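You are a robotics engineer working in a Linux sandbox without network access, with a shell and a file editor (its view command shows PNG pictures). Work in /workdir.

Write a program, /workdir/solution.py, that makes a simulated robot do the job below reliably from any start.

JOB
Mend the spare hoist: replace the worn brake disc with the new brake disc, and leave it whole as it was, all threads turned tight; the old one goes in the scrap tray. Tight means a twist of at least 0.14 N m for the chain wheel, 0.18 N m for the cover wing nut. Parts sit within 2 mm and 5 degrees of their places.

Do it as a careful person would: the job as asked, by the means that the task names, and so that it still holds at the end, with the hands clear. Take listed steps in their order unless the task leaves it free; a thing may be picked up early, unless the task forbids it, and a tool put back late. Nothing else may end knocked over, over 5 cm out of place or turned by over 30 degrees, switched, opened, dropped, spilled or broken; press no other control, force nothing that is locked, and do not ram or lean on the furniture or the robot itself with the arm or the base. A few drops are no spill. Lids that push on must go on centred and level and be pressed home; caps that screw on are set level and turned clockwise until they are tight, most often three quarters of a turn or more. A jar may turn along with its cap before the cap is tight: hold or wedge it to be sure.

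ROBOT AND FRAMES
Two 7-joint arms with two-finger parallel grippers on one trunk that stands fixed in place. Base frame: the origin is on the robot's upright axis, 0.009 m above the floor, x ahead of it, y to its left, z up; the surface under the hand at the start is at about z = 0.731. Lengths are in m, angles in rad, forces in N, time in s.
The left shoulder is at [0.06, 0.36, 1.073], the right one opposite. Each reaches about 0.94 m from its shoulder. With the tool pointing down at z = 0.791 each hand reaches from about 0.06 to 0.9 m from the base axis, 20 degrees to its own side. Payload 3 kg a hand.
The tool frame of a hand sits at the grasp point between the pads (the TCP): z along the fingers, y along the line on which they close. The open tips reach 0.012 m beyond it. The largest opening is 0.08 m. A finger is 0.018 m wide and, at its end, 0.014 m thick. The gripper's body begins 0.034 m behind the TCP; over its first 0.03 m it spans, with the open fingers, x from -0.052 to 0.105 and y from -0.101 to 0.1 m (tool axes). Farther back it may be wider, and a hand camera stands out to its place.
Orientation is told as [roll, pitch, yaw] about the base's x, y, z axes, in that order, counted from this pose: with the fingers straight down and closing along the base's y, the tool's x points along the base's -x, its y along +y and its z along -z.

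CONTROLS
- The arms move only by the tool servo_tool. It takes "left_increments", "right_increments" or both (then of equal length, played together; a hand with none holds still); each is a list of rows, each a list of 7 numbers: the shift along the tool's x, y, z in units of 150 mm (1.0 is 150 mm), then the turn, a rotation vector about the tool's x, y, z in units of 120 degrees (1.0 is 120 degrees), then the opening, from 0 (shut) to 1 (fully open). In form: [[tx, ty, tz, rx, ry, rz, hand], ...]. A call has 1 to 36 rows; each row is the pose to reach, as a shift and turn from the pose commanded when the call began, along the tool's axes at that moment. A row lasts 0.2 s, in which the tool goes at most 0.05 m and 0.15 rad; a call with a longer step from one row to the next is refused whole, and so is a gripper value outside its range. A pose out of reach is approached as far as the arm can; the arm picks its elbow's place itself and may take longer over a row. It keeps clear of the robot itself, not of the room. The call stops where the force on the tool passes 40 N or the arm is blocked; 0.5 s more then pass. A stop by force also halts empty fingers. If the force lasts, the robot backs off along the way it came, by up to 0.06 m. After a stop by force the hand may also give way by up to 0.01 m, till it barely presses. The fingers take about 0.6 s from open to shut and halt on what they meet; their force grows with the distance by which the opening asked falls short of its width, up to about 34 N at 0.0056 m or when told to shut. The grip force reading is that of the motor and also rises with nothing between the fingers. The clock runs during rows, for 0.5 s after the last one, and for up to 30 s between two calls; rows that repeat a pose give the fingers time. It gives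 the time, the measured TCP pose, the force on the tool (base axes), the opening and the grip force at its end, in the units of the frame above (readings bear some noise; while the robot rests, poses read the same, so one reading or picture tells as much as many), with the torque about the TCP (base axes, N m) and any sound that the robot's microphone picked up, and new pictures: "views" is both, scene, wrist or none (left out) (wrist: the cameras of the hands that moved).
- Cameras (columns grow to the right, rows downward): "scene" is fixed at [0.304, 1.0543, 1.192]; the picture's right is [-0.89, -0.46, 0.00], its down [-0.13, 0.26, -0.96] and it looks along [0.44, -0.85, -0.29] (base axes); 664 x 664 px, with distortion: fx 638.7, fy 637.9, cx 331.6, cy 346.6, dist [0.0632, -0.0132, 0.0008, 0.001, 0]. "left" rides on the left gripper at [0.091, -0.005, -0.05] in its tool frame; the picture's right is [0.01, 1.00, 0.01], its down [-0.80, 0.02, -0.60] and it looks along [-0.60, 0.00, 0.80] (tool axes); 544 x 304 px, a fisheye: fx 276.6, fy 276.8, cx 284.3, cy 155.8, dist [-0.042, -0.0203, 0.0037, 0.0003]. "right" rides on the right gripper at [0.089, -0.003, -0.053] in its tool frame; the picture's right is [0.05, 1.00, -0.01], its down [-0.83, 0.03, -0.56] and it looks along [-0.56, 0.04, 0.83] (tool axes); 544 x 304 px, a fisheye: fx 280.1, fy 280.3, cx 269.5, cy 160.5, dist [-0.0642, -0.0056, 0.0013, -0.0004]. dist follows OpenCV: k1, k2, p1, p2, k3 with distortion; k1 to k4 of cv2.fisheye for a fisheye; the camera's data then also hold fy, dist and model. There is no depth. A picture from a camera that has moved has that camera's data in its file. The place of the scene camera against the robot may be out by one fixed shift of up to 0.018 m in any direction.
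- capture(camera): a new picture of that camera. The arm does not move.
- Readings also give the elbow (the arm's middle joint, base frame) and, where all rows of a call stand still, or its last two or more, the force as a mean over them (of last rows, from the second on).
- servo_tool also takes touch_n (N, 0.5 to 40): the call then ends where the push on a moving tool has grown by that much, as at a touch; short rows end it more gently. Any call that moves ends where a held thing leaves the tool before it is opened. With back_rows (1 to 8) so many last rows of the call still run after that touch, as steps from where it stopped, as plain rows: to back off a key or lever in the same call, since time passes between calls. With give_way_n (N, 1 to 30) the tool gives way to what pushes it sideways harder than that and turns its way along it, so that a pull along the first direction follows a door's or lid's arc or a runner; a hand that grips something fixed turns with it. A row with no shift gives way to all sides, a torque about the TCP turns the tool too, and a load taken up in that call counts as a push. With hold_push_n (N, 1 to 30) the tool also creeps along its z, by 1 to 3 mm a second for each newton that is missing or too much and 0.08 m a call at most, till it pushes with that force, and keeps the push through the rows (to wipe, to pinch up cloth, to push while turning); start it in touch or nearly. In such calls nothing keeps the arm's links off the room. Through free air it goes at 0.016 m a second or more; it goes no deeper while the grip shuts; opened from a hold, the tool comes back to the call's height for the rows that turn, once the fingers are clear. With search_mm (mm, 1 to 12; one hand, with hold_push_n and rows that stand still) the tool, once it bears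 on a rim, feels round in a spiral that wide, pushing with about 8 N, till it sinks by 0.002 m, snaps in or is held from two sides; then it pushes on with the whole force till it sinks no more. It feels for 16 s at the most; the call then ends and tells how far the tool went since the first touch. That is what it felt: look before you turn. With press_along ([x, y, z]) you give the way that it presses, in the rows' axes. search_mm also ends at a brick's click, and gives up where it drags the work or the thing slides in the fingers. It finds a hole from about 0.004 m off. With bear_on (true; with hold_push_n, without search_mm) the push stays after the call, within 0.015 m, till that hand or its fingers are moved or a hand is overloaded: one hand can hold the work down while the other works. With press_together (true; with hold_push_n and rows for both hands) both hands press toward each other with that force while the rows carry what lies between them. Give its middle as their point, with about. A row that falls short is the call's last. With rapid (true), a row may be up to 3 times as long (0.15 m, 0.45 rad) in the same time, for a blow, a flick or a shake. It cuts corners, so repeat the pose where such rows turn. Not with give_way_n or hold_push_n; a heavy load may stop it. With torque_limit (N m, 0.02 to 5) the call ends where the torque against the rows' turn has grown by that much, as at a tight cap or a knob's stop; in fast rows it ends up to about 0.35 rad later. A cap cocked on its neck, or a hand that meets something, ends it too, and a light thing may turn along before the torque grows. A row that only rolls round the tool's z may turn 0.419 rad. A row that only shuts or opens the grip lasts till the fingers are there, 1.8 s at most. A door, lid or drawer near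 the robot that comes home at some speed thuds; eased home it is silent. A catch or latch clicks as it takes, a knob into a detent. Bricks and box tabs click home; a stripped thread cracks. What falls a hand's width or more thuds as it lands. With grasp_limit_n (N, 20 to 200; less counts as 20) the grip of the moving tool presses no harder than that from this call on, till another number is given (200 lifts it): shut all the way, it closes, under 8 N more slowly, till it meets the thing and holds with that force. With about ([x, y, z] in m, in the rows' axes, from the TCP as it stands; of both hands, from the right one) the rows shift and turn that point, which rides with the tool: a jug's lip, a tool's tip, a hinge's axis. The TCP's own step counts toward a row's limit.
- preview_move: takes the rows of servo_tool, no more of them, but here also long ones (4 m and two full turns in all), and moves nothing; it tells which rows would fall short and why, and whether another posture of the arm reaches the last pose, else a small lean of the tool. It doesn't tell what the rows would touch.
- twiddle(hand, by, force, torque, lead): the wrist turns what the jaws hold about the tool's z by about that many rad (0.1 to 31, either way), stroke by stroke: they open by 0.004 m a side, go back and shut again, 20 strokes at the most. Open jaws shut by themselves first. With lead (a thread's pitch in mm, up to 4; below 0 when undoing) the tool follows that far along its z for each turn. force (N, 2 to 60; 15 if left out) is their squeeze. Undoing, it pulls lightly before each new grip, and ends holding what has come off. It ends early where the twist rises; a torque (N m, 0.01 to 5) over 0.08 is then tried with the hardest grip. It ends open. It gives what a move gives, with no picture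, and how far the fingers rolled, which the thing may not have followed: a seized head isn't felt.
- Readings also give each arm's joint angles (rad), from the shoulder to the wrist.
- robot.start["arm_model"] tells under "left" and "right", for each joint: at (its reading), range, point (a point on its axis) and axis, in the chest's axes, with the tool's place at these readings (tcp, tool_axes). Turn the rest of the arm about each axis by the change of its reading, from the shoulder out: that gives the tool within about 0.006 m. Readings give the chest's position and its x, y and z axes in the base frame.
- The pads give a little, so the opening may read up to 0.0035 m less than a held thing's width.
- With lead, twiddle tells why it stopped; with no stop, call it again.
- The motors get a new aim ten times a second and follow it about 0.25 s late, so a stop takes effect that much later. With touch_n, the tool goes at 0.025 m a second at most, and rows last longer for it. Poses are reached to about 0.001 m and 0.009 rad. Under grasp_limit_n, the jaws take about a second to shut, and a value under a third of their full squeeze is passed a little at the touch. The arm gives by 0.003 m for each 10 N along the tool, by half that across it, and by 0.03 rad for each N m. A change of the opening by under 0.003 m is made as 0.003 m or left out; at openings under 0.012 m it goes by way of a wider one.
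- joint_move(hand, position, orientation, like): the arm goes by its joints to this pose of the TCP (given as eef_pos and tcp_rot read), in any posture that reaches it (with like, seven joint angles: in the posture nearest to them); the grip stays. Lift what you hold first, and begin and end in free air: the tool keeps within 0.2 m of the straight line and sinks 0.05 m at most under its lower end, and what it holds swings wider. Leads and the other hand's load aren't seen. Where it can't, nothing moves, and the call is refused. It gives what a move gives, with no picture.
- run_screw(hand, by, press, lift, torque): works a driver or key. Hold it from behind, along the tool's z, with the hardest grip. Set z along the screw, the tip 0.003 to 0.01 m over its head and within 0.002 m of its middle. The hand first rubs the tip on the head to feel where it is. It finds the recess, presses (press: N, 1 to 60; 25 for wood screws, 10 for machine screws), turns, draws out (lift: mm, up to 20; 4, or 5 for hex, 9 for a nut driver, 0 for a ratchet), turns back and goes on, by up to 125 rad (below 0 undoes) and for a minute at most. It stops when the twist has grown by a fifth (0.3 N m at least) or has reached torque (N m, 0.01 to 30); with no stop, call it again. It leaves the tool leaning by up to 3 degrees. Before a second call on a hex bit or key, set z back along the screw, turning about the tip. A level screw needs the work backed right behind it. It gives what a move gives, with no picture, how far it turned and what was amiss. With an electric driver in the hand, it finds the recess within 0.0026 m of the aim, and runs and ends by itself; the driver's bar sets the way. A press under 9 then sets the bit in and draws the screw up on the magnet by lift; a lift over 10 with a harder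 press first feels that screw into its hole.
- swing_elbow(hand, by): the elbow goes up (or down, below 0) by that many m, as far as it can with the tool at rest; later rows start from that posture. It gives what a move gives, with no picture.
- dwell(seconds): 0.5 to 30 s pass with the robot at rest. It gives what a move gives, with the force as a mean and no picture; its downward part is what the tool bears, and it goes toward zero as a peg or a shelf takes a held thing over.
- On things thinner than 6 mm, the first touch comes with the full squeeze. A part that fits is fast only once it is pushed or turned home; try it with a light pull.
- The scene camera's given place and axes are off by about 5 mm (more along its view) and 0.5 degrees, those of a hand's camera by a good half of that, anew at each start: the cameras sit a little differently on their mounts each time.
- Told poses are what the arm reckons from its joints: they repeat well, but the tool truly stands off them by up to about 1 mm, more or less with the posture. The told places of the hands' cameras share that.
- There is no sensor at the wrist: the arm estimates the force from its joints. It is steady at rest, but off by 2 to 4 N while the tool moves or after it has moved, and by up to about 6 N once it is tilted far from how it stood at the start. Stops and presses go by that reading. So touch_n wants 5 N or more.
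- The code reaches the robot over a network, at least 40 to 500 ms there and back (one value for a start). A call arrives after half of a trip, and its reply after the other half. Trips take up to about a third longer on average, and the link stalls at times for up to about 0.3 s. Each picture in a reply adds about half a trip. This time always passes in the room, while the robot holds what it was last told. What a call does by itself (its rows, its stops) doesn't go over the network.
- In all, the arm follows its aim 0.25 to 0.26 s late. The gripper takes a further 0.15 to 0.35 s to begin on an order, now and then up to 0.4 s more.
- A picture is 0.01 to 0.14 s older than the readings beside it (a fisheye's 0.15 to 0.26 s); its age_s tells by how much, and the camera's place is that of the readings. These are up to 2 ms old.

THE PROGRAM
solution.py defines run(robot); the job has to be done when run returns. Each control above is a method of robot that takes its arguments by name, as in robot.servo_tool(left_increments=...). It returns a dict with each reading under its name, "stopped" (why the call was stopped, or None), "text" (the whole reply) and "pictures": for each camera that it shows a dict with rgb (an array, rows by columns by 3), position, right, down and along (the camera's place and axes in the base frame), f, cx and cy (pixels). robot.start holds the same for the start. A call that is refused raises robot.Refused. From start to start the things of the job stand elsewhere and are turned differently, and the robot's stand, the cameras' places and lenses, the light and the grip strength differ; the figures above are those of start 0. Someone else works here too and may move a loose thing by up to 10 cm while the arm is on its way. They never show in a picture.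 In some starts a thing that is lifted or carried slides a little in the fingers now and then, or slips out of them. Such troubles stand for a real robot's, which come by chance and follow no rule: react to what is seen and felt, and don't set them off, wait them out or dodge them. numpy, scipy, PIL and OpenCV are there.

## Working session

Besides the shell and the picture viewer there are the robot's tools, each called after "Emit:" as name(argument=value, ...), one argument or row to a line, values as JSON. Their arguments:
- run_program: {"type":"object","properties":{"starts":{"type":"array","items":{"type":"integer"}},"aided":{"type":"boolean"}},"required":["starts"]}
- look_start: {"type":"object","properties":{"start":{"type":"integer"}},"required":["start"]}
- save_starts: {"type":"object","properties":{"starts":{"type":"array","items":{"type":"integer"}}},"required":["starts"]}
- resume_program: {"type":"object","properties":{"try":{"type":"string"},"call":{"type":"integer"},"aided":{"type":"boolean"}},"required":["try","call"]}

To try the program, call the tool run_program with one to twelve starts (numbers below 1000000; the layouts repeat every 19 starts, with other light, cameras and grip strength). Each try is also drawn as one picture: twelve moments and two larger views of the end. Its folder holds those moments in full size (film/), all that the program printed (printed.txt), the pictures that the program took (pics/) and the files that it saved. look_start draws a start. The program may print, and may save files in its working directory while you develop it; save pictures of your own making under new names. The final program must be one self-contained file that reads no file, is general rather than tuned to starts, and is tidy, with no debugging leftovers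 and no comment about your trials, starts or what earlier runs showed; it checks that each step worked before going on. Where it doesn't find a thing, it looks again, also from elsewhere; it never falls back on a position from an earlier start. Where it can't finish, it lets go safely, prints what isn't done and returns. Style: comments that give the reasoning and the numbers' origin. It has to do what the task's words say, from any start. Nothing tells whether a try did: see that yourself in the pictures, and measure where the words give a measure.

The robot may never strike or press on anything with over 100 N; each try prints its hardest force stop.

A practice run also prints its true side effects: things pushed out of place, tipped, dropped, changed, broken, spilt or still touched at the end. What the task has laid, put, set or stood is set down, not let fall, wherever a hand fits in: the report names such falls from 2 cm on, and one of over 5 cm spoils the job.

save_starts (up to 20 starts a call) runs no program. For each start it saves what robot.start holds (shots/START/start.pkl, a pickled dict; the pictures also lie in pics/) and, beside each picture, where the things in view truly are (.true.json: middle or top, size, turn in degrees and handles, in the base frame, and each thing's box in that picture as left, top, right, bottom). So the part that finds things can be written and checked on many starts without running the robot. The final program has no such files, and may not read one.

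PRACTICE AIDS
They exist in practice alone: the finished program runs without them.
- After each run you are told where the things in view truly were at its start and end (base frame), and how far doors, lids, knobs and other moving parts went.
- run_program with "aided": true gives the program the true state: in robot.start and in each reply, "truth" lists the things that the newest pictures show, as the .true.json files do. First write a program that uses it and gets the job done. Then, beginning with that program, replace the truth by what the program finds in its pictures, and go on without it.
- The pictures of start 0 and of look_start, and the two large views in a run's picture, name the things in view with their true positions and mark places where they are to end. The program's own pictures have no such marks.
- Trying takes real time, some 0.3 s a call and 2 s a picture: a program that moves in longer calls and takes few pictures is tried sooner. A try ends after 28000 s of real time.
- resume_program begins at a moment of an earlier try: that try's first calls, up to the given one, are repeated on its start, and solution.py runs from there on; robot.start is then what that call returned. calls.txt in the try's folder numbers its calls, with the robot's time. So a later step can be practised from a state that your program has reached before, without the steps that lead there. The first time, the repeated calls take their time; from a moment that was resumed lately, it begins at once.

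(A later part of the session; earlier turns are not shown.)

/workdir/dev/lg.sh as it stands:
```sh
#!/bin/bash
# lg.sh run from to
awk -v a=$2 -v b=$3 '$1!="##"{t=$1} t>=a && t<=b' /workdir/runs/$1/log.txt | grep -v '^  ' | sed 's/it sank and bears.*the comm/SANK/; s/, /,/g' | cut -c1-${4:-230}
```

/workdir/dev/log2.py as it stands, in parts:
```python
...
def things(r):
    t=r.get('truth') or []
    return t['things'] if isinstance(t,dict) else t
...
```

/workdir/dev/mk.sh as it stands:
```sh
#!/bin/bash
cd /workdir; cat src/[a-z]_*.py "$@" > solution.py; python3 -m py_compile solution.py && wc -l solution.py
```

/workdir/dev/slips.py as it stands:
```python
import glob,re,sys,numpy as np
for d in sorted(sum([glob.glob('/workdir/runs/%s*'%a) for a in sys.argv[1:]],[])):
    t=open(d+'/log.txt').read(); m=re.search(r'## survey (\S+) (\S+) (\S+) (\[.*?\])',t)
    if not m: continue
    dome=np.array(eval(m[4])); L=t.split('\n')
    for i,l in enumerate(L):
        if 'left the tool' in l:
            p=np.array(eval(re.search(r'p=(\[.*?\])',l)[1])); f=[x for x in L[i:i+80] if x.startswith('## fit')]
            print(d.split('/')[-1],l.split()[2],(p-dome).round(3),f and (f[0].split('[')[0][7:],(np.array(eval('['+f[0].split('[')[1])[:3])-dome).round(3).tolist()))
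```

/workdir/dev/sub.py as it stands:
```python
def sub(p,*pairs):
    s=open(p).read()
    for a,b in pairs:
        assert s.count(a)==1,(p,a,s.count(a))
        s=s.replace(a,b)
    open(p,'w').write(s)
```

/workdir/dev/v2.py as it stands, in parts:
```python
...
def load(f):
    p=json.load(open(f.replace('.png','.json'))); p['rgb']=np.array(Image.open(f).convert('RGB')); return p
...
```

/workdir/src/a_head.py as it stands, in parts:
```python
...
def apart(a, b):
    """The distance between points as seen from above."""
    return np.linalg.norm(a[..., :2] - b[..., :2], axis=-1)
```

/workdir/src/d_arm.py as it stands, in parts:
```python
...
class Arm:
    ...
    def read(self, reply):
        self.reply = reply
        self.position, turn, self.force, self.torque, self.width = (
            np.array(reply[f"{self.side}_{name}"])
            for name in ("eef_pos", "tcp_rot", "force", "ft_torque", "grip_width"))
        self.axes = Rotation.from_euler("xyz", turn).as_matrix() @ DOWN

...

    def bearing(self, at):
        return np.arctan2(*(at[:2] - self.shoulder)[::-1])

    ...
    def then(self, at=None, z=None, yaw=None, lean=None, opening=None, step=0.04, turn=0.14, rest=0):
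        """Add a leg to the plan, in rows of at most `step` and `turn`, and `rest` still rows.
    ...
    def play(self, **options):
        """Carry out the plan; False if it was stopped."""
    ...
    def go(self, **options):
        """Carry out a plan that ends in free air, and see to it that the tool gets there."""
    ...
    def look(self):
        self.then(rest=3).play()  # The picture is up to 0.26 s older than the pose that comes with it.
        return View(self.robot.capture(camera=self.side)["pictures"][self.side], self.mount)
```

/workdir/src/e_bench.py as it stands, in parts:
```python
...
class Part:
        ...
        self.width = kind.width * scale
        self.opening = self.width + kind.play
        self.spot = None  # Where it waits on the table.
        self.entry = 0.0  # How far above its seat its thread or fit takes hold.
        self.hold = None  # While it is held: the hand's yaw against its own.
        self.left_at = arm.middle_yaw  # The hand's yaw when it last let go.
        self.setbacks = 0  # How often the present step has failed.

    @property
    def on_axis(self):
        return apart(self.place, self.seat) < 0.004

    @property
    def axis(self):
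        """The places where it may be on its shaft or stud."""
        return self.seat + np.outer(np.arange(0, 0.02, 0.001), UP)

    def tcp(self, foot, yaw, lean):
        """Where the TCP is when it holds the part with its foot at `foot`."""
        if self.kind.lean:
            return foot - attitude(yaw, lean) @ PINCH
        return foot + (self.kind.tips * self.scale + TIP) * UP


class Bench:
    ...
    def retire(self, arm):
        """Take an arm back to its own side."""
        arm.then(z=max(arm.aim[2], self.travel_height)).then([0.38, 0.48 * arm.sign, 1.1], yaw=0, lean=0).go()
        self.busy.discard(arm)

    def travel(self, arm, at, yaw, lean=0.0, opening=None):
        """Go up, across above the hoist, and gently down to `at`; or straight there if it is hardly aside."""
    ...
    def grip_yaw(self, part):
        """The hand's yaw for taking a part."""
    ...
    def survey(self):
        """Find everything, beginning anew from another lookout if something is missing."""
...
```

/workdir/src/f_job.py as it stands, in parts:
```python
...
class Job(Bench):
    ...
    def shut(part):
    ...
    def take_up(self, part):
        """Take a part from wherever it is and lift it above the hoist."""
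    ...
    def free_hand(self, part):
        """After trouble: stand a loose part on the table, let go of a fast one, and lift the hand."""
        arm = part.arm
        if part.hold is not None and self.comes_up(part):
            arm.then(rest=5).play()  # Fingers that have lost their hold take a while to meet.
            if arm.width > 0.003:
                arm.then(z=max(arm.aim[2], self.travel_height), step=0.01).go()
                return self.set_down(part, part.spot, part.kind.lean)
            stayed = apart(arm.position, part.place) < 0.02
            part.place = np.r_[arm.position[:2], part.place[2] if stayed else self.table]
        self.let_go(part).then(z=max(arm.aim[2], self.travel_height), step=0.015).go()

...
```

```bash
cd /workdir && python3 dev/slips.py 03 04 | cut -c1-170; grep -h "left the tool" runs/0*/log.txt | grep -o "\[('.*" | cut -c1-100
```

```text
032_start17 put_aside/set_down/travel/creep [-0.19  -0.    -0.043] ('chain wheel ', [-0.191, -0.0, -0.162])
033_start10 screw_on/take_up [-0.283 -0.014 -0.091] ('chain wheel ', [-0.281, -0.014, -0.166])
033_start10 screw_on/start_thread/slip_on/travel [-0.129  0.093  0.059] ('wing nut ', [-0.138, 0.096, -0.166])
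033_start17 put_aside/set_down/travel/creep [-0.19  -0.11   0.016] ('wing nut ', [-0.191, -0.11, -0.161])
033_start17 screw_on/take_up [-0.188 -0.11   0.06 ] ('wing nut ', [-0.185, -0.11, -0.161])
034_start115 screw_on/take_up [-0.19   0.001 -0.077] ('chain wheel ', [-0.191, 0.001, -0.155])
036_start124 screw_on/take_up [-0.191  0.002 -0.078] ('chain wheel ', [-0.191, 0.001, -0.166])
036_start128 screw_on/start_thread/slip_on/travel [-0.123  0.     0.06 ] ('chain wheel ', [-0.14, 0.002, -0.166])
036_start134 put_aside/set_down/travel [-0.238 -0.051  0.06 ] ('wing nut ', [-0.198, -0.032, -0.155])
036_start134 lay_on/slip_on/travel [-0.004  0.005  0.061] ('new disc ', [-0.136, 0.058, -0.155])
036_start134 screw_on/take_up [-0.19   0.002 -0.094] ('chain wheel ', [-0.191, 0.002, -0.155])
037_start11 put_aside/_set_down [-0.143 -0.     0.06 ] ('chain wheel ', [-0.121, 0.002, -0.157])
038_start9 _set_down/set_down/travel/creep [-0.28   0.04  -0.116] ('wing nut ', [-0.281, 0.036, -0.156])
038_start9 put_aside/take_up [-0.145 -0.001  0.061] ('chain wheel ', [-0.057, -0.171, -0.156])
039_start138 put_aside/take_up [ 0.    -0.     0.056] ('chain wheel ', [-0.0, -0.0, -0.043])
039_start138 put_aside/set_down/travel/creep [-0.19   0.001 -0.064] ('chain wheel ', [-0.189, 0.001, -0.156])
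039_start139 put_aside/set_down/travel/creep [-0.279  0.24   0.04 ] ('cover ', [-0.281, 0.214, -0.167])
039_start145 put_aside/take_up [-0.    -0.     0.021] ('chain wheel ', [0.0, 0.0, -0.043])
039_start147 screw_on/start_thread/slip_on/travel [-0.116 -0.046  0.061] ('wing nut ', [-0.149, -0.073, -0.166])
[('cover', 0.395, 0.333, 0.731, -92.0, 0)]
[('wheel', 0.533, -0.005, 0.742, -7.0, 0)]
[('wheel', 0.376, 0.02, 0.749, 8.0, 0)]
[('nut', 0.518, 0.131, 0.749, -47.0, 0)]
[('nut', 0.535, -0.114, 0.74, 10.0, 0)]
[('nut', 0.538, -0.114, 0.74, 61.0, 0)]
[('wheel', 0.532, -0.025, 0.743, -6.0, 0)]
[('nut', 0.41, 0.17, 0.731, -93.0, 0)]
[('wheel', 0.589, 0.03, 0.711, -139.0, 116)]
[('cover', 0.578, 0.087, 0.742, -99.0, 0), ('tray', 0.795, -0.31, 0.742, -94.0, 0)]
[('cover', 0.581, 0.034, 0.74, -115.0, 3)]
[('cover', 0.475, -0.146, 0.746, -96.0, 0)]
[('nut', 0.588, -0.065, 0.741, 146.0, 124)]Traceback (most recent call last):
  File "/workdir/dev/slips.py", line 3, in <module>
    t=open(d+'/log.txt').read(); m=re.search(r'## survey (\S+) (\S+) (\S+) (\[.*?\])',t)
      ~~~~^^^^^^^^^^^^^^
FileNotFoundError: [Errno 2] No such file or directory: '/workdir/runs/041_start146/log.txt'
```

```bash
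cd /workdir && dev/lg.sh 043_start145 855 880 290 | cut -d' ' -f1-8,10- | grep -v '^## \(look\|fit\)' | cut -c1-220; for f in runs/03[2-9]_*/log.txt runs/04[23]*/log.txt; do grep -H "passed its limit" $f | awk '{split($1,a,"/"); print a[2], $3}'; done
```

```text
856 L lay_on/_slip_on/slip_on/touch p=[0.7648,0.0632,0.882] r=[-0.003,0.571,3.028] F=[1.3,-2.4,-0.1] Tz=0.22 w=0.0512/32   [('new',0.766,0.063,0.867,54.0,0)]
861 L lay_on/_slip_on/slip_on/touch p=[0.7648,0.0629,0.8628] r=[-0.003,0.571,3.028] F=[-1.2,-0.4,1.8] Tz=0.01 w=0.0512/32 TOUCH  [('new',0.766,0.063,0.848,54.0,1)]
862 L lay_on/_slip_on/slip_on/touch p=[0.7642,0.0631,0.8586] r=[-0.001,0.571,3.028] F=[-0.2,-0.2,1.3] Tz=0.10 w=0.0512/32 TOUCH  [('new',0.765,0.063,0.844,54.0,0)]
864 L lay_on/_slip_on/slip_on/touch p=[0.7641,0.0631,0.8587] r=[-0.001,0.574,3.033] F=[-1.0,1.1,1.3] Tz=0.11 w=0.0512/32 TOUCH  
866 L lay_on/let_go/open_to p=[0.7652,0.0634,0.8587] r=[-0.001,0.574,3.033] F=[-1.2,2.2,0.1] Tz=-0.05 w=0.058/0   
867 L lay_on p=[0.7647,0.0628,0.8834] r=[-0.001,0.574,3.033] F=[2.4,-0.8,1.5] Tz=0.04 w=0.058/0   
869 L check_seat/feel_top/travel/creep p=[0.7647,0.0627,0.8759] r=[-0.001,0.574,3.033] F=[1.8,-0.1,-0.6] Tz=0.00 w=0.036/0   
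872 L lay_on/check_seat/feel_top/touch p=[0.7652,0.0633,0.8642] r=[-0.001,0.574,3.033] F=[0.5,-2.9,0.9] Tz=0.13 w=0.036/0 the force on the tool passed its limit at 40 N (the readings  [('ratchet',0.765,0.063,0.835,-94.0,
874 L lay_on/check_seat/feel_top/touch p=[0.7651,0.0632,0.8642] r=[-0.001,0.574,3.033] F=[0.3,-2.2,1.0] Tz=0.15 w=0.036/0 TOUCH  
## feel new disc -0.1 entry 0.0
876 L lay_on/check_seat p=[0.7648,0.0633,0.96] r=[-0.001,0.574,3.033] F=[-0.3,-0.6,-0.6] Tz=-0.05 w=0.036/0   
## MOVED chain wheel [0.5733,0.0623,0.7454] [0.5383,-0.0202,0.7454]
032_start12 scrap/take_up/shut
032_start13 lay_on/take_up/shut
034_start117 put_aside/set_down/touch
036_start128 screw_on/grip_anew/let_go/open_to
038_start3 put_aside/_set_down/set_down/touch
039_start143 take_up/straddle_disc/feel_top/touch
043_start145 lay_on/check_seat/feel_top/touch
```

```bash
cd /workdir && for r in 043_start130 043_start133 043_start138 043_start145; do grep -E "straddle_disc/feel_top/travel/creep|lay_on/_slip_on/slip_on/travel/creep" runs/$r/log.txt | sed 's/F=.*j=/j=/' | cut -c1-150 | head -3; done; python3 - <<'E'
import pickle
s=pickle.load(open('/workdir/shots/0/start.pkl','rb'))
m=s['arm_model']['left']
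print({k:(v if k!='joints' else [(j['range'],j['point']) for j in v]) for k,v in m.items()})
E
ls dev
```

```text
677 R straddle_disc/feel_top/travel/creep p=[0.6568, 0.0613, 0.8649] r=[-0.007, 0.58, -3.08] j=[0.5, 0.1, -1.1, 0.4, -1.7]   
784 L straddle_disc/feel_top/travel/creep p=[0.5006, 0.2509, 0.7841] r=[0.004, 0.576, -2.836] j=[0.2, 0.1, -2.2, 0.3, -0.5]   
735 R straddle_disc/feel_top/travel/creep p=[0.7321, 0.1335, 0.8632] r=[0.005, 0.574, -3.044] j=[0.5, 0.2, -0.9, 0.6, -2.0]   
844 L straddle_disc/feel_top/travel/creep p=[0.7205, 0.386, 0.7806] r=[0.0, 0.576, -2.541] j=[0.3, -0.4, -1.1, 0.1, -1.4]   
758 R straddle_disc/feel_top/travel/creep p=[0.7475, -0.0747, 0.8725] r=[-0.005, 0.572, 3.03] j=[0.3, 0.1, -0.9, 0.4, -1.8]   
860 L straddle_disc/feel_top/travel/creep p=[0.8482, 0.1825, 0.7898] r=[0.003, 0.573, -2.844] j=[0.2, -0.0, -0.8, 0.4, -2.0]   
717 R straddle_disc/feel_top/travel/creep p=[0.7655, 0.0626, 0.8761] r=[0.0, 0.574, 3.035] j=[0.4, 0.2, -0.9, 0.6, -1.9]   
826 L straddle_disc/feel_top/travel/creep p=[0.6251, 0.2462, 0.7947] r=[0.0, 0.578, -2.786] j=[0.4, -0.2, -1.7, 0.2, -0.9]   [('tray', 0.642, -0.199, 
{'at': [0.05463, -0.6175, -0.01937, 2.43421, -0.00995, 1.32366, 0.04695], 'range': [[-2.86234, 2.86234], [-1.72788, 1.72788], [-2.86234, 2.86234], [0.10472, 3.03687], [-2.86234, 2.86234], [-0.57596, 3.12414], [-3.64774, 2.07694]], 'point': [[0.06, 0.36, 0.0], [0.06, 0.36, 0.0], [-0.1227, 0.37, 0.2577], [-0.0554, 0.3679, 0.3054], [0.3368, 0.3525, 0.2919], [0.3368, 0.3525, 0.2919], [0.4248, 0.3487, 0.185]], 'axis': [[0.0, 0.0, -1.0], [0.0545, 0.9985, 0.0], [0.5781, -0.0316, -0.8154], [0.0387, 0.9992, -0.0112], [-0.969, 0.0403, 0.2436], [0.0412, 0.9992, -0.0016], [-0.001, 0.0017, 1.0]], 'slides': [False, False, False, False, False, False, False],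 'tcp': [0.4249, 0.3486, 0.085], 'tool_axes': [[-1.0, -0.0058, -0.001], [-0.0058, 1.0, -0.0017], [0.001, -0.0017, -1.0]]}
aided.py
base.py
cam0.py
collect1.py
dbg.py
drop1.py
drop2.py
e1.py
e2.py
e3.py
e4.py
exp_disc.py
exp_j.py
exp_t.py
f1.py
f2.py
f3.py
f4.py
f5.py
f6.py
f7.py
f8.py
fits.pkl
kin.py
lg.sh
log.py
log2.py
m1.py
mk.sh
mont.py
moved1.py
nutset.py
off.py
plate.py
recs.py
res.py
slips.py
sub.py
t1.py
t15.py
t16.py
t17.py
t18.py
t19.py
t20.py
t21.py
t22.py
t23.py
t24.py
t25.py
turned1.py
tw.py
v0.py
v1.py
v2.py
wind1.py
```

```bash
cd /workdir && cat > dev/drop3.py <<'E'


# tipping rate of dropped nuts against the carrying speed
def run(robot):
    job=Job(robot); job.survey()
    rng=np.random.default_rng(int(job.dome[0]*1e7))
    for nut in job.parts[:2]:
        arm=nut.arm
        try:
            job.take_up(nut)
            for k,step in enumerate([0.008,0.008,0.008,0.008,0.015,0.015,0.015,0.015,0.04,0.04,0.04,0.04]):
                a=rng.uniform(0,6.28); d=np.array([np.cos(a),np.sin(a),0])
                mid=np.r_[job.dome[0]-0.25,job.dome[1]+(0.09 if nut is job.parts[0] else -0.09),job.travel_height]
                job.travel(arm,mid-d*step*4.5,arm.middle_yaw)
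                arm.then(mid-d*step*2.501,step=step).then(mid+d*step*2.498,step=step,opening=0.03).then(rest=6).play()
                nut.hold=None
                r=robot.capture(camera='scene'); 
                T=[o for o in things(r) if o['name']=='cover wing nut']
                o=min(T,key=lambda o:apart(np.array(o['centre']),mid))
                print(step,'tilt',o['tilt'],'off',round(float(apart(np.array(o['centre']),mid)),3),end='; ')
                if o['tilt']>10 or apart(np.array(o['centre']),mid)>0.12:
                    job.travel(arm,np.r_[o['centre'][:2],job.table+0.076],0,opening=0.08); arm.look(); break
                nut.place=np.r_[o['centre'][:2],job.table]; nut.yaw=np.radians(o['yaw'])
                yaw=job.grip_yaw(nut); at=nut.tcp(nut.place,yaw,0)
                arm.then(at[:2],yaw=yaw,opening=0.04).then(at).go(); job.shut(nut); arm.then(z=job.travel_height).go()
        except Trouble as t: print('TROUBLE',t)
        print()
E
dev/mk.sh dev/log2.py dev/drop3.py
```

```text
1199 solution.py
```

Emit:
run_program(
  starts=[0,5,12,14,8,17],
  aided=true,
)

```text
start 0: the program ran to its end; ended at 804 s after 351 calls; force stops 0; side effects: hoist nut is still touched; picture: runs/044_start0/film.png
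truly, at the start (base frame, m): bronze backing ring middle [0.732, 0.133, 0.819], turned -85.0 degrees; ratchet middle [0.732, 0.133, 0.826], turned -85.0 degrees; new brake disc middle [0.721, 0.386, 0.75], turned 64.0 degrees; hoist cover middle [0.732, 0.133, 0.868], turned -85.0 degrees; chain wheel middle [0.732, 0.133, 0.853], turned -85.0 degrees; cover wing nut middle [0.726, 0.195, 0.873], turned 176.0 degrees; cover wing nut middle [0.738, 0.071, 0.872], turned -91.0 degrees; worn brake disc middle [0.732, 0.133, 0.833], turned -85.0 degrees; hoist scrap top [0.646, -0.1, 0.735], turned -69.0 degrees; scrap tray middle [0.646, -0.1, 0.745], turned -69.0 degrees
truly, at the end (base frame, m): bronze backing ring middle [0.732, 0.133, 0.819], turned -85.0 degrees; ratchet middle [0.732, 0.133, 0.826], turned -85.0 degrees; new brake disc middle [0.721, 0.386, 0.75], turned 64.0 degrees; hoist cover middle [0.732, 0.133, 0.868], turned -85.0 degrees; chain wheel middle [0.732, 0.133, 0.853], turned -85.0 degrees; cover wing nut middle [0.449, 0.204, 0.738], turned 112.0 degrees; cover wing nut middle [0.453, 0.068, 0.942], turned -69.0 degrees; worn brake disc middle [0.732, 0.133, 0.833], turned -85.0 degrees; hoist scrap top [0.646, -0.1, 0.735], turned -69.0 degrees; scrap tray middle [0.646, -0.1, 0.745], turned -69.0 degrees
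0.008 tilt 0 off 0.005; 0.008 tilt 0 off 0.006; 0.008 tilt 0 off 0.005; 0.008 tilt 0 off 0.005; 0.015 tilt 0 off 0.009; 0.015 tilt 0 off 0.015; 0.015 tilt 124 off 0.039; 
0.008 tilt 0 off 0.006; 0.008 tilt 0 off 0.002; 0.008 tilt 0 off 0.004; 0.008 tilt 0 off 0.004; 0.015 tilt 0 off 0.019; 0.015 tilt 0 off 0.005; 0.015 tilt 0 off 0.007; 0.015 tilt 0 off 0.006; 0.04 tilt 0 off 0.028; 0.04 tilt 0 off 0.039; 0.04 tilt 0 off 0.039; 0.04 tilt 0 off 0.037;

start 5: the program ran to its end; ended at 744 s after 364 calls; force stops 0; side effects: none; picture: runs/044_start5/film.png
truly, at the start (base frame, m): bronze backing ring middle [0.747, -0.075, 0.829], turned -96.0 degrees; ratchet middle [0.747, -0.075, 0.836], turned -96.0 degrees; new brake disc middle [0.848, 0.182, 0.76], turned 49.0 degrees; hoist cover middle [0.747, -0.075, 0.877], turned -96.0 degrees; chain wheel middle [0.747, -0.075, 0.862], turned -96.0 degrees; cover wing nut middle [0.753, -0.013, 0.88], turned -96.0 degrees; cover wing nut middle [0.74, -0.136, 0.88], turned -96.0 degrees; hoist scrap top [0.795, -0.31, 0.746], turned -94.0 degrees
truly, at the end (base frame, m): bronze backing ring middle [0.747, -0.075, 0.829], turned -96.0 degrees; ratchet middle [0.747, -0.075, 0.836], turned -96.0 degrees; new brake disc middle [0.848, 0.182, 0.76], turned 49.0 degrees; hoist cover middle [0.747, -0.075, 0.877], turned -96.0 degrees; chain wheel middle [0.747, -0.075, 0.862], turned -96.0 degrees; cover wing nut middle [0.467, -0.055, 0.748], turned 92.0 degrees; cover wing nut middle [0.459, -0.153, 0.748], turned 177.0 degrees; hoist scrap top [0.795, -0.31, 0.746], turned -94.0 degrees; scrap tray middle [0.795, -0.31, 0.756], turned -94.0 degrees
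0.008 tilt 0 off 0.007; 0.008 tilt 0 off 0.007; 0.008 tilt 0 off 0.005; 0.008 tilt 0 off 0.008; 0.015 tilt 0 off 0.014; 0.015 tilt 0 off 0.018; 0.015 tilt 0 off 0.021; 0.015 tilt 0 off 0.015; 0.04 tilt 124 off 0.076; 
0.008 tilt 0 off 0.003; 0.008 tilt 0 off 0.003; 0.008 tilt 0 off 0.004; 0.008 tilt 0 off 0.003; 0.015 tilt 0 off 0.003; 0.015 tilt 0 off 0.009; 0.015 tilt 0 off 0.025; 0.015 tilt 0 off 0.013; 0.04 tilt 124 off 0.039;

start 12: the program ran to its end; ended at 672 s after 306 calls; force stops 0; side effects: none; picture: runs/044_start12/film.png
truly, at the start (base frame, m): bronze backing ring middle [0.764, 0.063, 0.833], turned -96.0 degrees; ratchet middle [0.764, 0.063, 0.84], turned -96.0 degrees; new brake disc middle [0.625, 0.246, 0.765], turned 81.0 degrees; hoist cover middle [0.764, 0.063, 0.881], turned -96.0 degrees; chain wheel middle [0.764, 0.063, 0.866], turned -96.0 degrees; cover wing nut middle [0.771, 0.124, 0.884], turned -96.0 degrees; cover wing nut middle [0.758, 0.002, 0.884], turned -96.0 degrees; worn brake disc middle [0.764, 0.063, 0.847], turned -96.0 degrees; hoist scrap top [0.642, -0.199, 0.75], turned -147.0 degrees; scrap tray middle [0.642, -0.199, 0.76], turned -147.0 degrees; disc rest middle [0.627, 0.247, 0.754], turned -111.0 degrees
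truly, at the end (base frame, m): bronze backing ring middle [0.764, 0.063, 0.833], turned -96.0 degrees; ratchet middle [0.764, 0.063, 0.84], turned -96.0 degrees; new brake disc middle [0.625, 0.246, 0.765], turned 81.0 degrees; hoist cover middle [0.764, 0.063, 0.881], turned -96.0 degrees; chain wheel middle [0.764, 0.063, 0.866], turned -96.0 degrees; cover wing nut middle [0.5, 0.158, 0.755], turned 68.0 degrees; cover wing nut middle [0.437, 0.022, 0.755], turned -43.0 degrees; worn brake disc middle [0.764, 0.063, 0.847], turned -96.0 degrees; hoist scrap top [0.642, -0.199, 0.75], turned -147.0 degrees; disc rest middle [0.627, 0.247, 0.754], turned -111.0 degrees; scrap tray middle [0.642, -0.199, 0.76], turned -147.0 degrees
0.008 tilt 0 off 0.004; 0.008 tilt 0 off 0.01; 0.008 tilt 0 off 0.004; 0.008 tilt 0 off 0.007; TROUBLE it slipped out of the left hand

0.008 tilt 0 off 0.009; 0.008 tilt 0 off 0.006; 0.008 tilt 0 off 0.004; 0.008 tilt 0 off 0.004; 0.015 tilt 0 off 0.012; 0.015 tilt 0 off 0.017; 0.015 tilt 0 off 0.019; 0.015 tilt 0 off 0.016; 0.04 tilt 0 off 0.033; TROUBLE it slipped out of the left hand

start 14: the program ran to its end; ended at 960 s after 345 calls; force stops 0; side effects: hoist nut is still touched; picture: runs/044_start14/film.png
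truly, at the start (base frame, m): bronze backing ring middle [0.728, 0.088, 0.839], turned -97.0 degrees; ratchet middle [0.728, 0.088, 0.847], turned -97.0 degrees; new brake disc middle [0.798, 0.233, 0.767], turned -127.0 degrees; hoist cover middle [0.728, 0.088, 0.891], turned -97.0 degrees; chain wheel middle [0.728, 0.088, 0.875], turned -97.0 degrees; cover wing nut middle [0.735, 0.154, 0.895], turned -133.0 degrees; cover wing nut middle [0.72, 0.023, 0.897], turned -38.0 degrees; worn brake disc middle [0.728, 0.088, 0.854], turned -97.0 degrees; hoist scrap top [0.757, -0.297, 0.751], turned -143.0 degrees; disc rest middle [0.803, 0.235, 0.755], turned -106.0 degrees
truly, at the end (base frame, m): bronze backing ring middle [0.728, 0.088, 0.839], turned -97.0 degrees; ratchet middle [0.728, 0.088, 0.847], turned -97.0 degrees; new brake disc middle [0.798, 0.233, 0.767], turned -127.0 degrees; hoist cover middle [0.728, 0.088, 0.891], turned -97.0 degrees; chain wheel middle [0.728, 0.088, 0.875], turned -97.0 degrees; cover wing nut middle [0.462, 0.213, 0.754], turned -44.0 degrees; cover wing nut middle [0.507, -0.017, 0.967], turned 105.0 degrees; worn brake disc middle [0.728, 0.088, 0.854], turned -97.0 degrees; hoist scrap top [0.757, -0.297, 0.751], turned -143.0 degrees; scrap tray middle [0.757, -0.297, 0.761], turned -143.0 degrees; disc rest middle [0.803, 0.235, 0.755], turned -106.0 degrees
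0.008 tilt 0 off 0.006; 0.008 tilt 0 off 0.007; 0.008 tilt 0 off 0.006; 0.008 tilt 0 off 0.009; 0.015 tilt 0 off 0.011; 0.015 tilt 0 off 0.018; 0.015 tilt 0 off 0.018; 0.015 tilt 124 off 0.038; 
0.008 tilt 0 off 0.011; 0.008 tilt 0 off 0.009; 0.008 tilt 0 off 0.003; 0.008 tilt 0 off 0.009; 0.015 tilt 0 off 0.009; 0.015 tilt 0 off 0.018; 0.015 tilt 0 off 0.009; 0.015 tilt 0 off 0.007; 0.04 tilt 0 off 0.024; 0.04 tilt 0 off 0.028; 0.04 tilt 0 off 0.012; 0.04 tilt 0 off 0.034;

start 8: the program ran to its end; ended at 801 s after 320 calls; force stops 0; side effects: hoist nut is still touched; picture: runs/044_start8/film.png
truly, at the start (base frame, m): bronze backing ring middle [0.704, 0.124, 0.821], turned -88.0 degrees; ratchet middle [0.704, 0.124, 0.828], turned -88.0 degrees; new brake disc middle [0.543, 0.299, 0.753], turned 75.0 degrees; hoist cover middle [0.704, 0.124, 0.869], turned -88.0 degrees; chain wheel middle [0.704, 0.124, 0.855], turned -88.0 degrees; cover wing nut middle [0.702, 0.186, 0.873], turned -88.0 degrees; cover wing nut middle [0.706, 0.062, 0.873], turned -88.0 degrees; worn brake disc middle [0.704, 0.124, 0.835], turned -88.0 degrees; hoist scrap top [0.588, -0.172, 0.737], turned -87.0 degrees; scrap tray middle [0.588, -0.172, 0.746], turned -87.0 degrees; disc rest middle [0.542, 0.298, 0.742], turned -85.0 degrees
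truly, at the end (base frame, m): bronze backing ring middle [0.704, 0.124, 0.821], turned -88.0 degrees; ratchet middle [0.704, 0.124, 0.828], turned -88.0 degrees; new brake disc middle [0.543, 0.299, 0.753], turned 75.0 degrees; hoist cover middle [0.704, 0.124, 0.869], turned -88.0 degrees; chain wheel middle [0.704, 0.124, 0.855], turned -88.0 degrees; cover wing nut middle [0.623, 0.247, 0.741], turned 42.0 degrees; cover wing nut middle [0.413, 0.002, 0.943], turned 122.0 degrees; worn brake disc middle [0.704, 0.124, 0.835], turned -88.0 degrees; hoist scrap top [0.588, -0.172, 0.737], turned -87.0 degrees; scrap tray middle [0.588, -0.172, 0.746], turned -87.0 degrees; disc rest middle [0.542, 0.298, 0.742], turned -85.0 degrees
0.008 tilt 0 off 0.005; 0.008 tilt 0 off 0.005; 0.008 tilt 90 off 0.172; 
0.008 tilt 0 off 0.007; 0.008 tilt 0 off 0.011; 0.008 tilt 0 off 0.003; 0.008 tilt 0 off 0.007; 0.015 tilt 0 off 0.015; 0.015 tilt 0 off 0.012; 0.015 tilt 0 off 0.004; 0.015 tilt 0 off 0.018; 0.04 tilt 0 off 0.042; 0.04 tilt 0 off 0.035; 0.04 tilt 0 off 0.033; 0.04 tilt 0 off 0.052;

start 17: the program ran to its end; ended at 522 s after 256 calls; force stops 0; side effects: none; picture: runs/044_start17/film.png
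truly, at the start (base frame, m): bronze backing ring middle [0.724, -0.003, 0.83], turned -97.0 degrees; ratchet middle [0.724, -0.003, 0.837], turned -97.0 degrees; new brake disc middle [0.725, 0.228, 0.759], turned -88.0 degrees; hoist cover middle [0.724, -0.003, 0.879], turned -97.0 degrees; chain wheel middle [0.724, -0.003, 0.864], turned -97.0 degrees; cover wing nut middle [0.732, 0.06, 0.885], turned 165.0 degrees; cover wing nut middle [0.716, -0.067, 0.883], turned -97.0 degrees; worn brake disc middle [0.724, -0.003, 0.844], turned -97.0 degrees; hoist scrap top [0.806, -0.294, 0.744], turned -98.0 degrees; disc rest middle [0.73, 0.229, 0.748], turned -69.0 degrees
truly, at the end (base frame, m): bronze backing ring middle [0.724, -0.003, 0.83], turned -97.0 degrees; ratchet middle [0.724, -0.003, 0.837], turned -97.0 degrees; new brake disc middle [0.725, 0.228, 0.759], turned -88.0 degrees; hoist cover middle [0.724, -0.003, 0.879], turned -97.0 degrees; chain wheel middle [0.724, -0.003, 0.864], turned -97.0 degrees; cover wing nut middle [0.457, 0.088, 0.748], turned -55.0 degrees; cover wing nut middle [0.456, -0.075, 0.747], turned 67.0 degrees; worn brake disc middle [0.724, -0.003, 0.844], turned -97.0 degrees; hoist scrap top [0.806, -0.294, 0.744], turned -98.0 degrees; disc rest middle [0.73, 0.229, 0.748], turned -69.0 degrees; scrap tray middle [0.806, -0.294, 0.754], turned -98.0 degrees
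0.008 tilt 0 off 0.008; 0.008 tilt 90 off 0.017; 
0.008 tilt 0 off 0.001; 0.008 tilt 0 off 0.006; 0.008 tilt 0 off 0.007; 0.008 tilt 124 off 0.026;
```

```bash
cd /workdir && python3 - <<'E'
exec(open('dev/sub.py').read())
sub('src/d_arm.py',
('''    def bearing(self, at):
''','''    @property
    def loaded(self):
        """Whether the fingers are told to shut, and kept apart by something."""
        return self.aim[5] == 0 and self.width > 0.003

    def bearing(self, at):
'''))
sub('src/f_job.py',('''            if arm.width > 0.003:
''','''            if arm.loaded:
'''))
sub('src/e_bench.py',
('''            arm.then(z=max(arm.aim[2], self.travel_height))
            arm.then(at, z=max(at[2], self.travel_height), yaw=yaw, lean=lean, opening=opening).go()
''','''            arm.then(z=max(arm.aim[2], self.travel_height))
            arm.then(at, max(at[2], self.travel_height), yaw, lean, opening, step=0.015 if arm.loaded else 0.04).go()
'''))
E
dev/mk.sh dev/log2.py; awk 'length>120' src/*.py
```

```text
1177 solution.py
```

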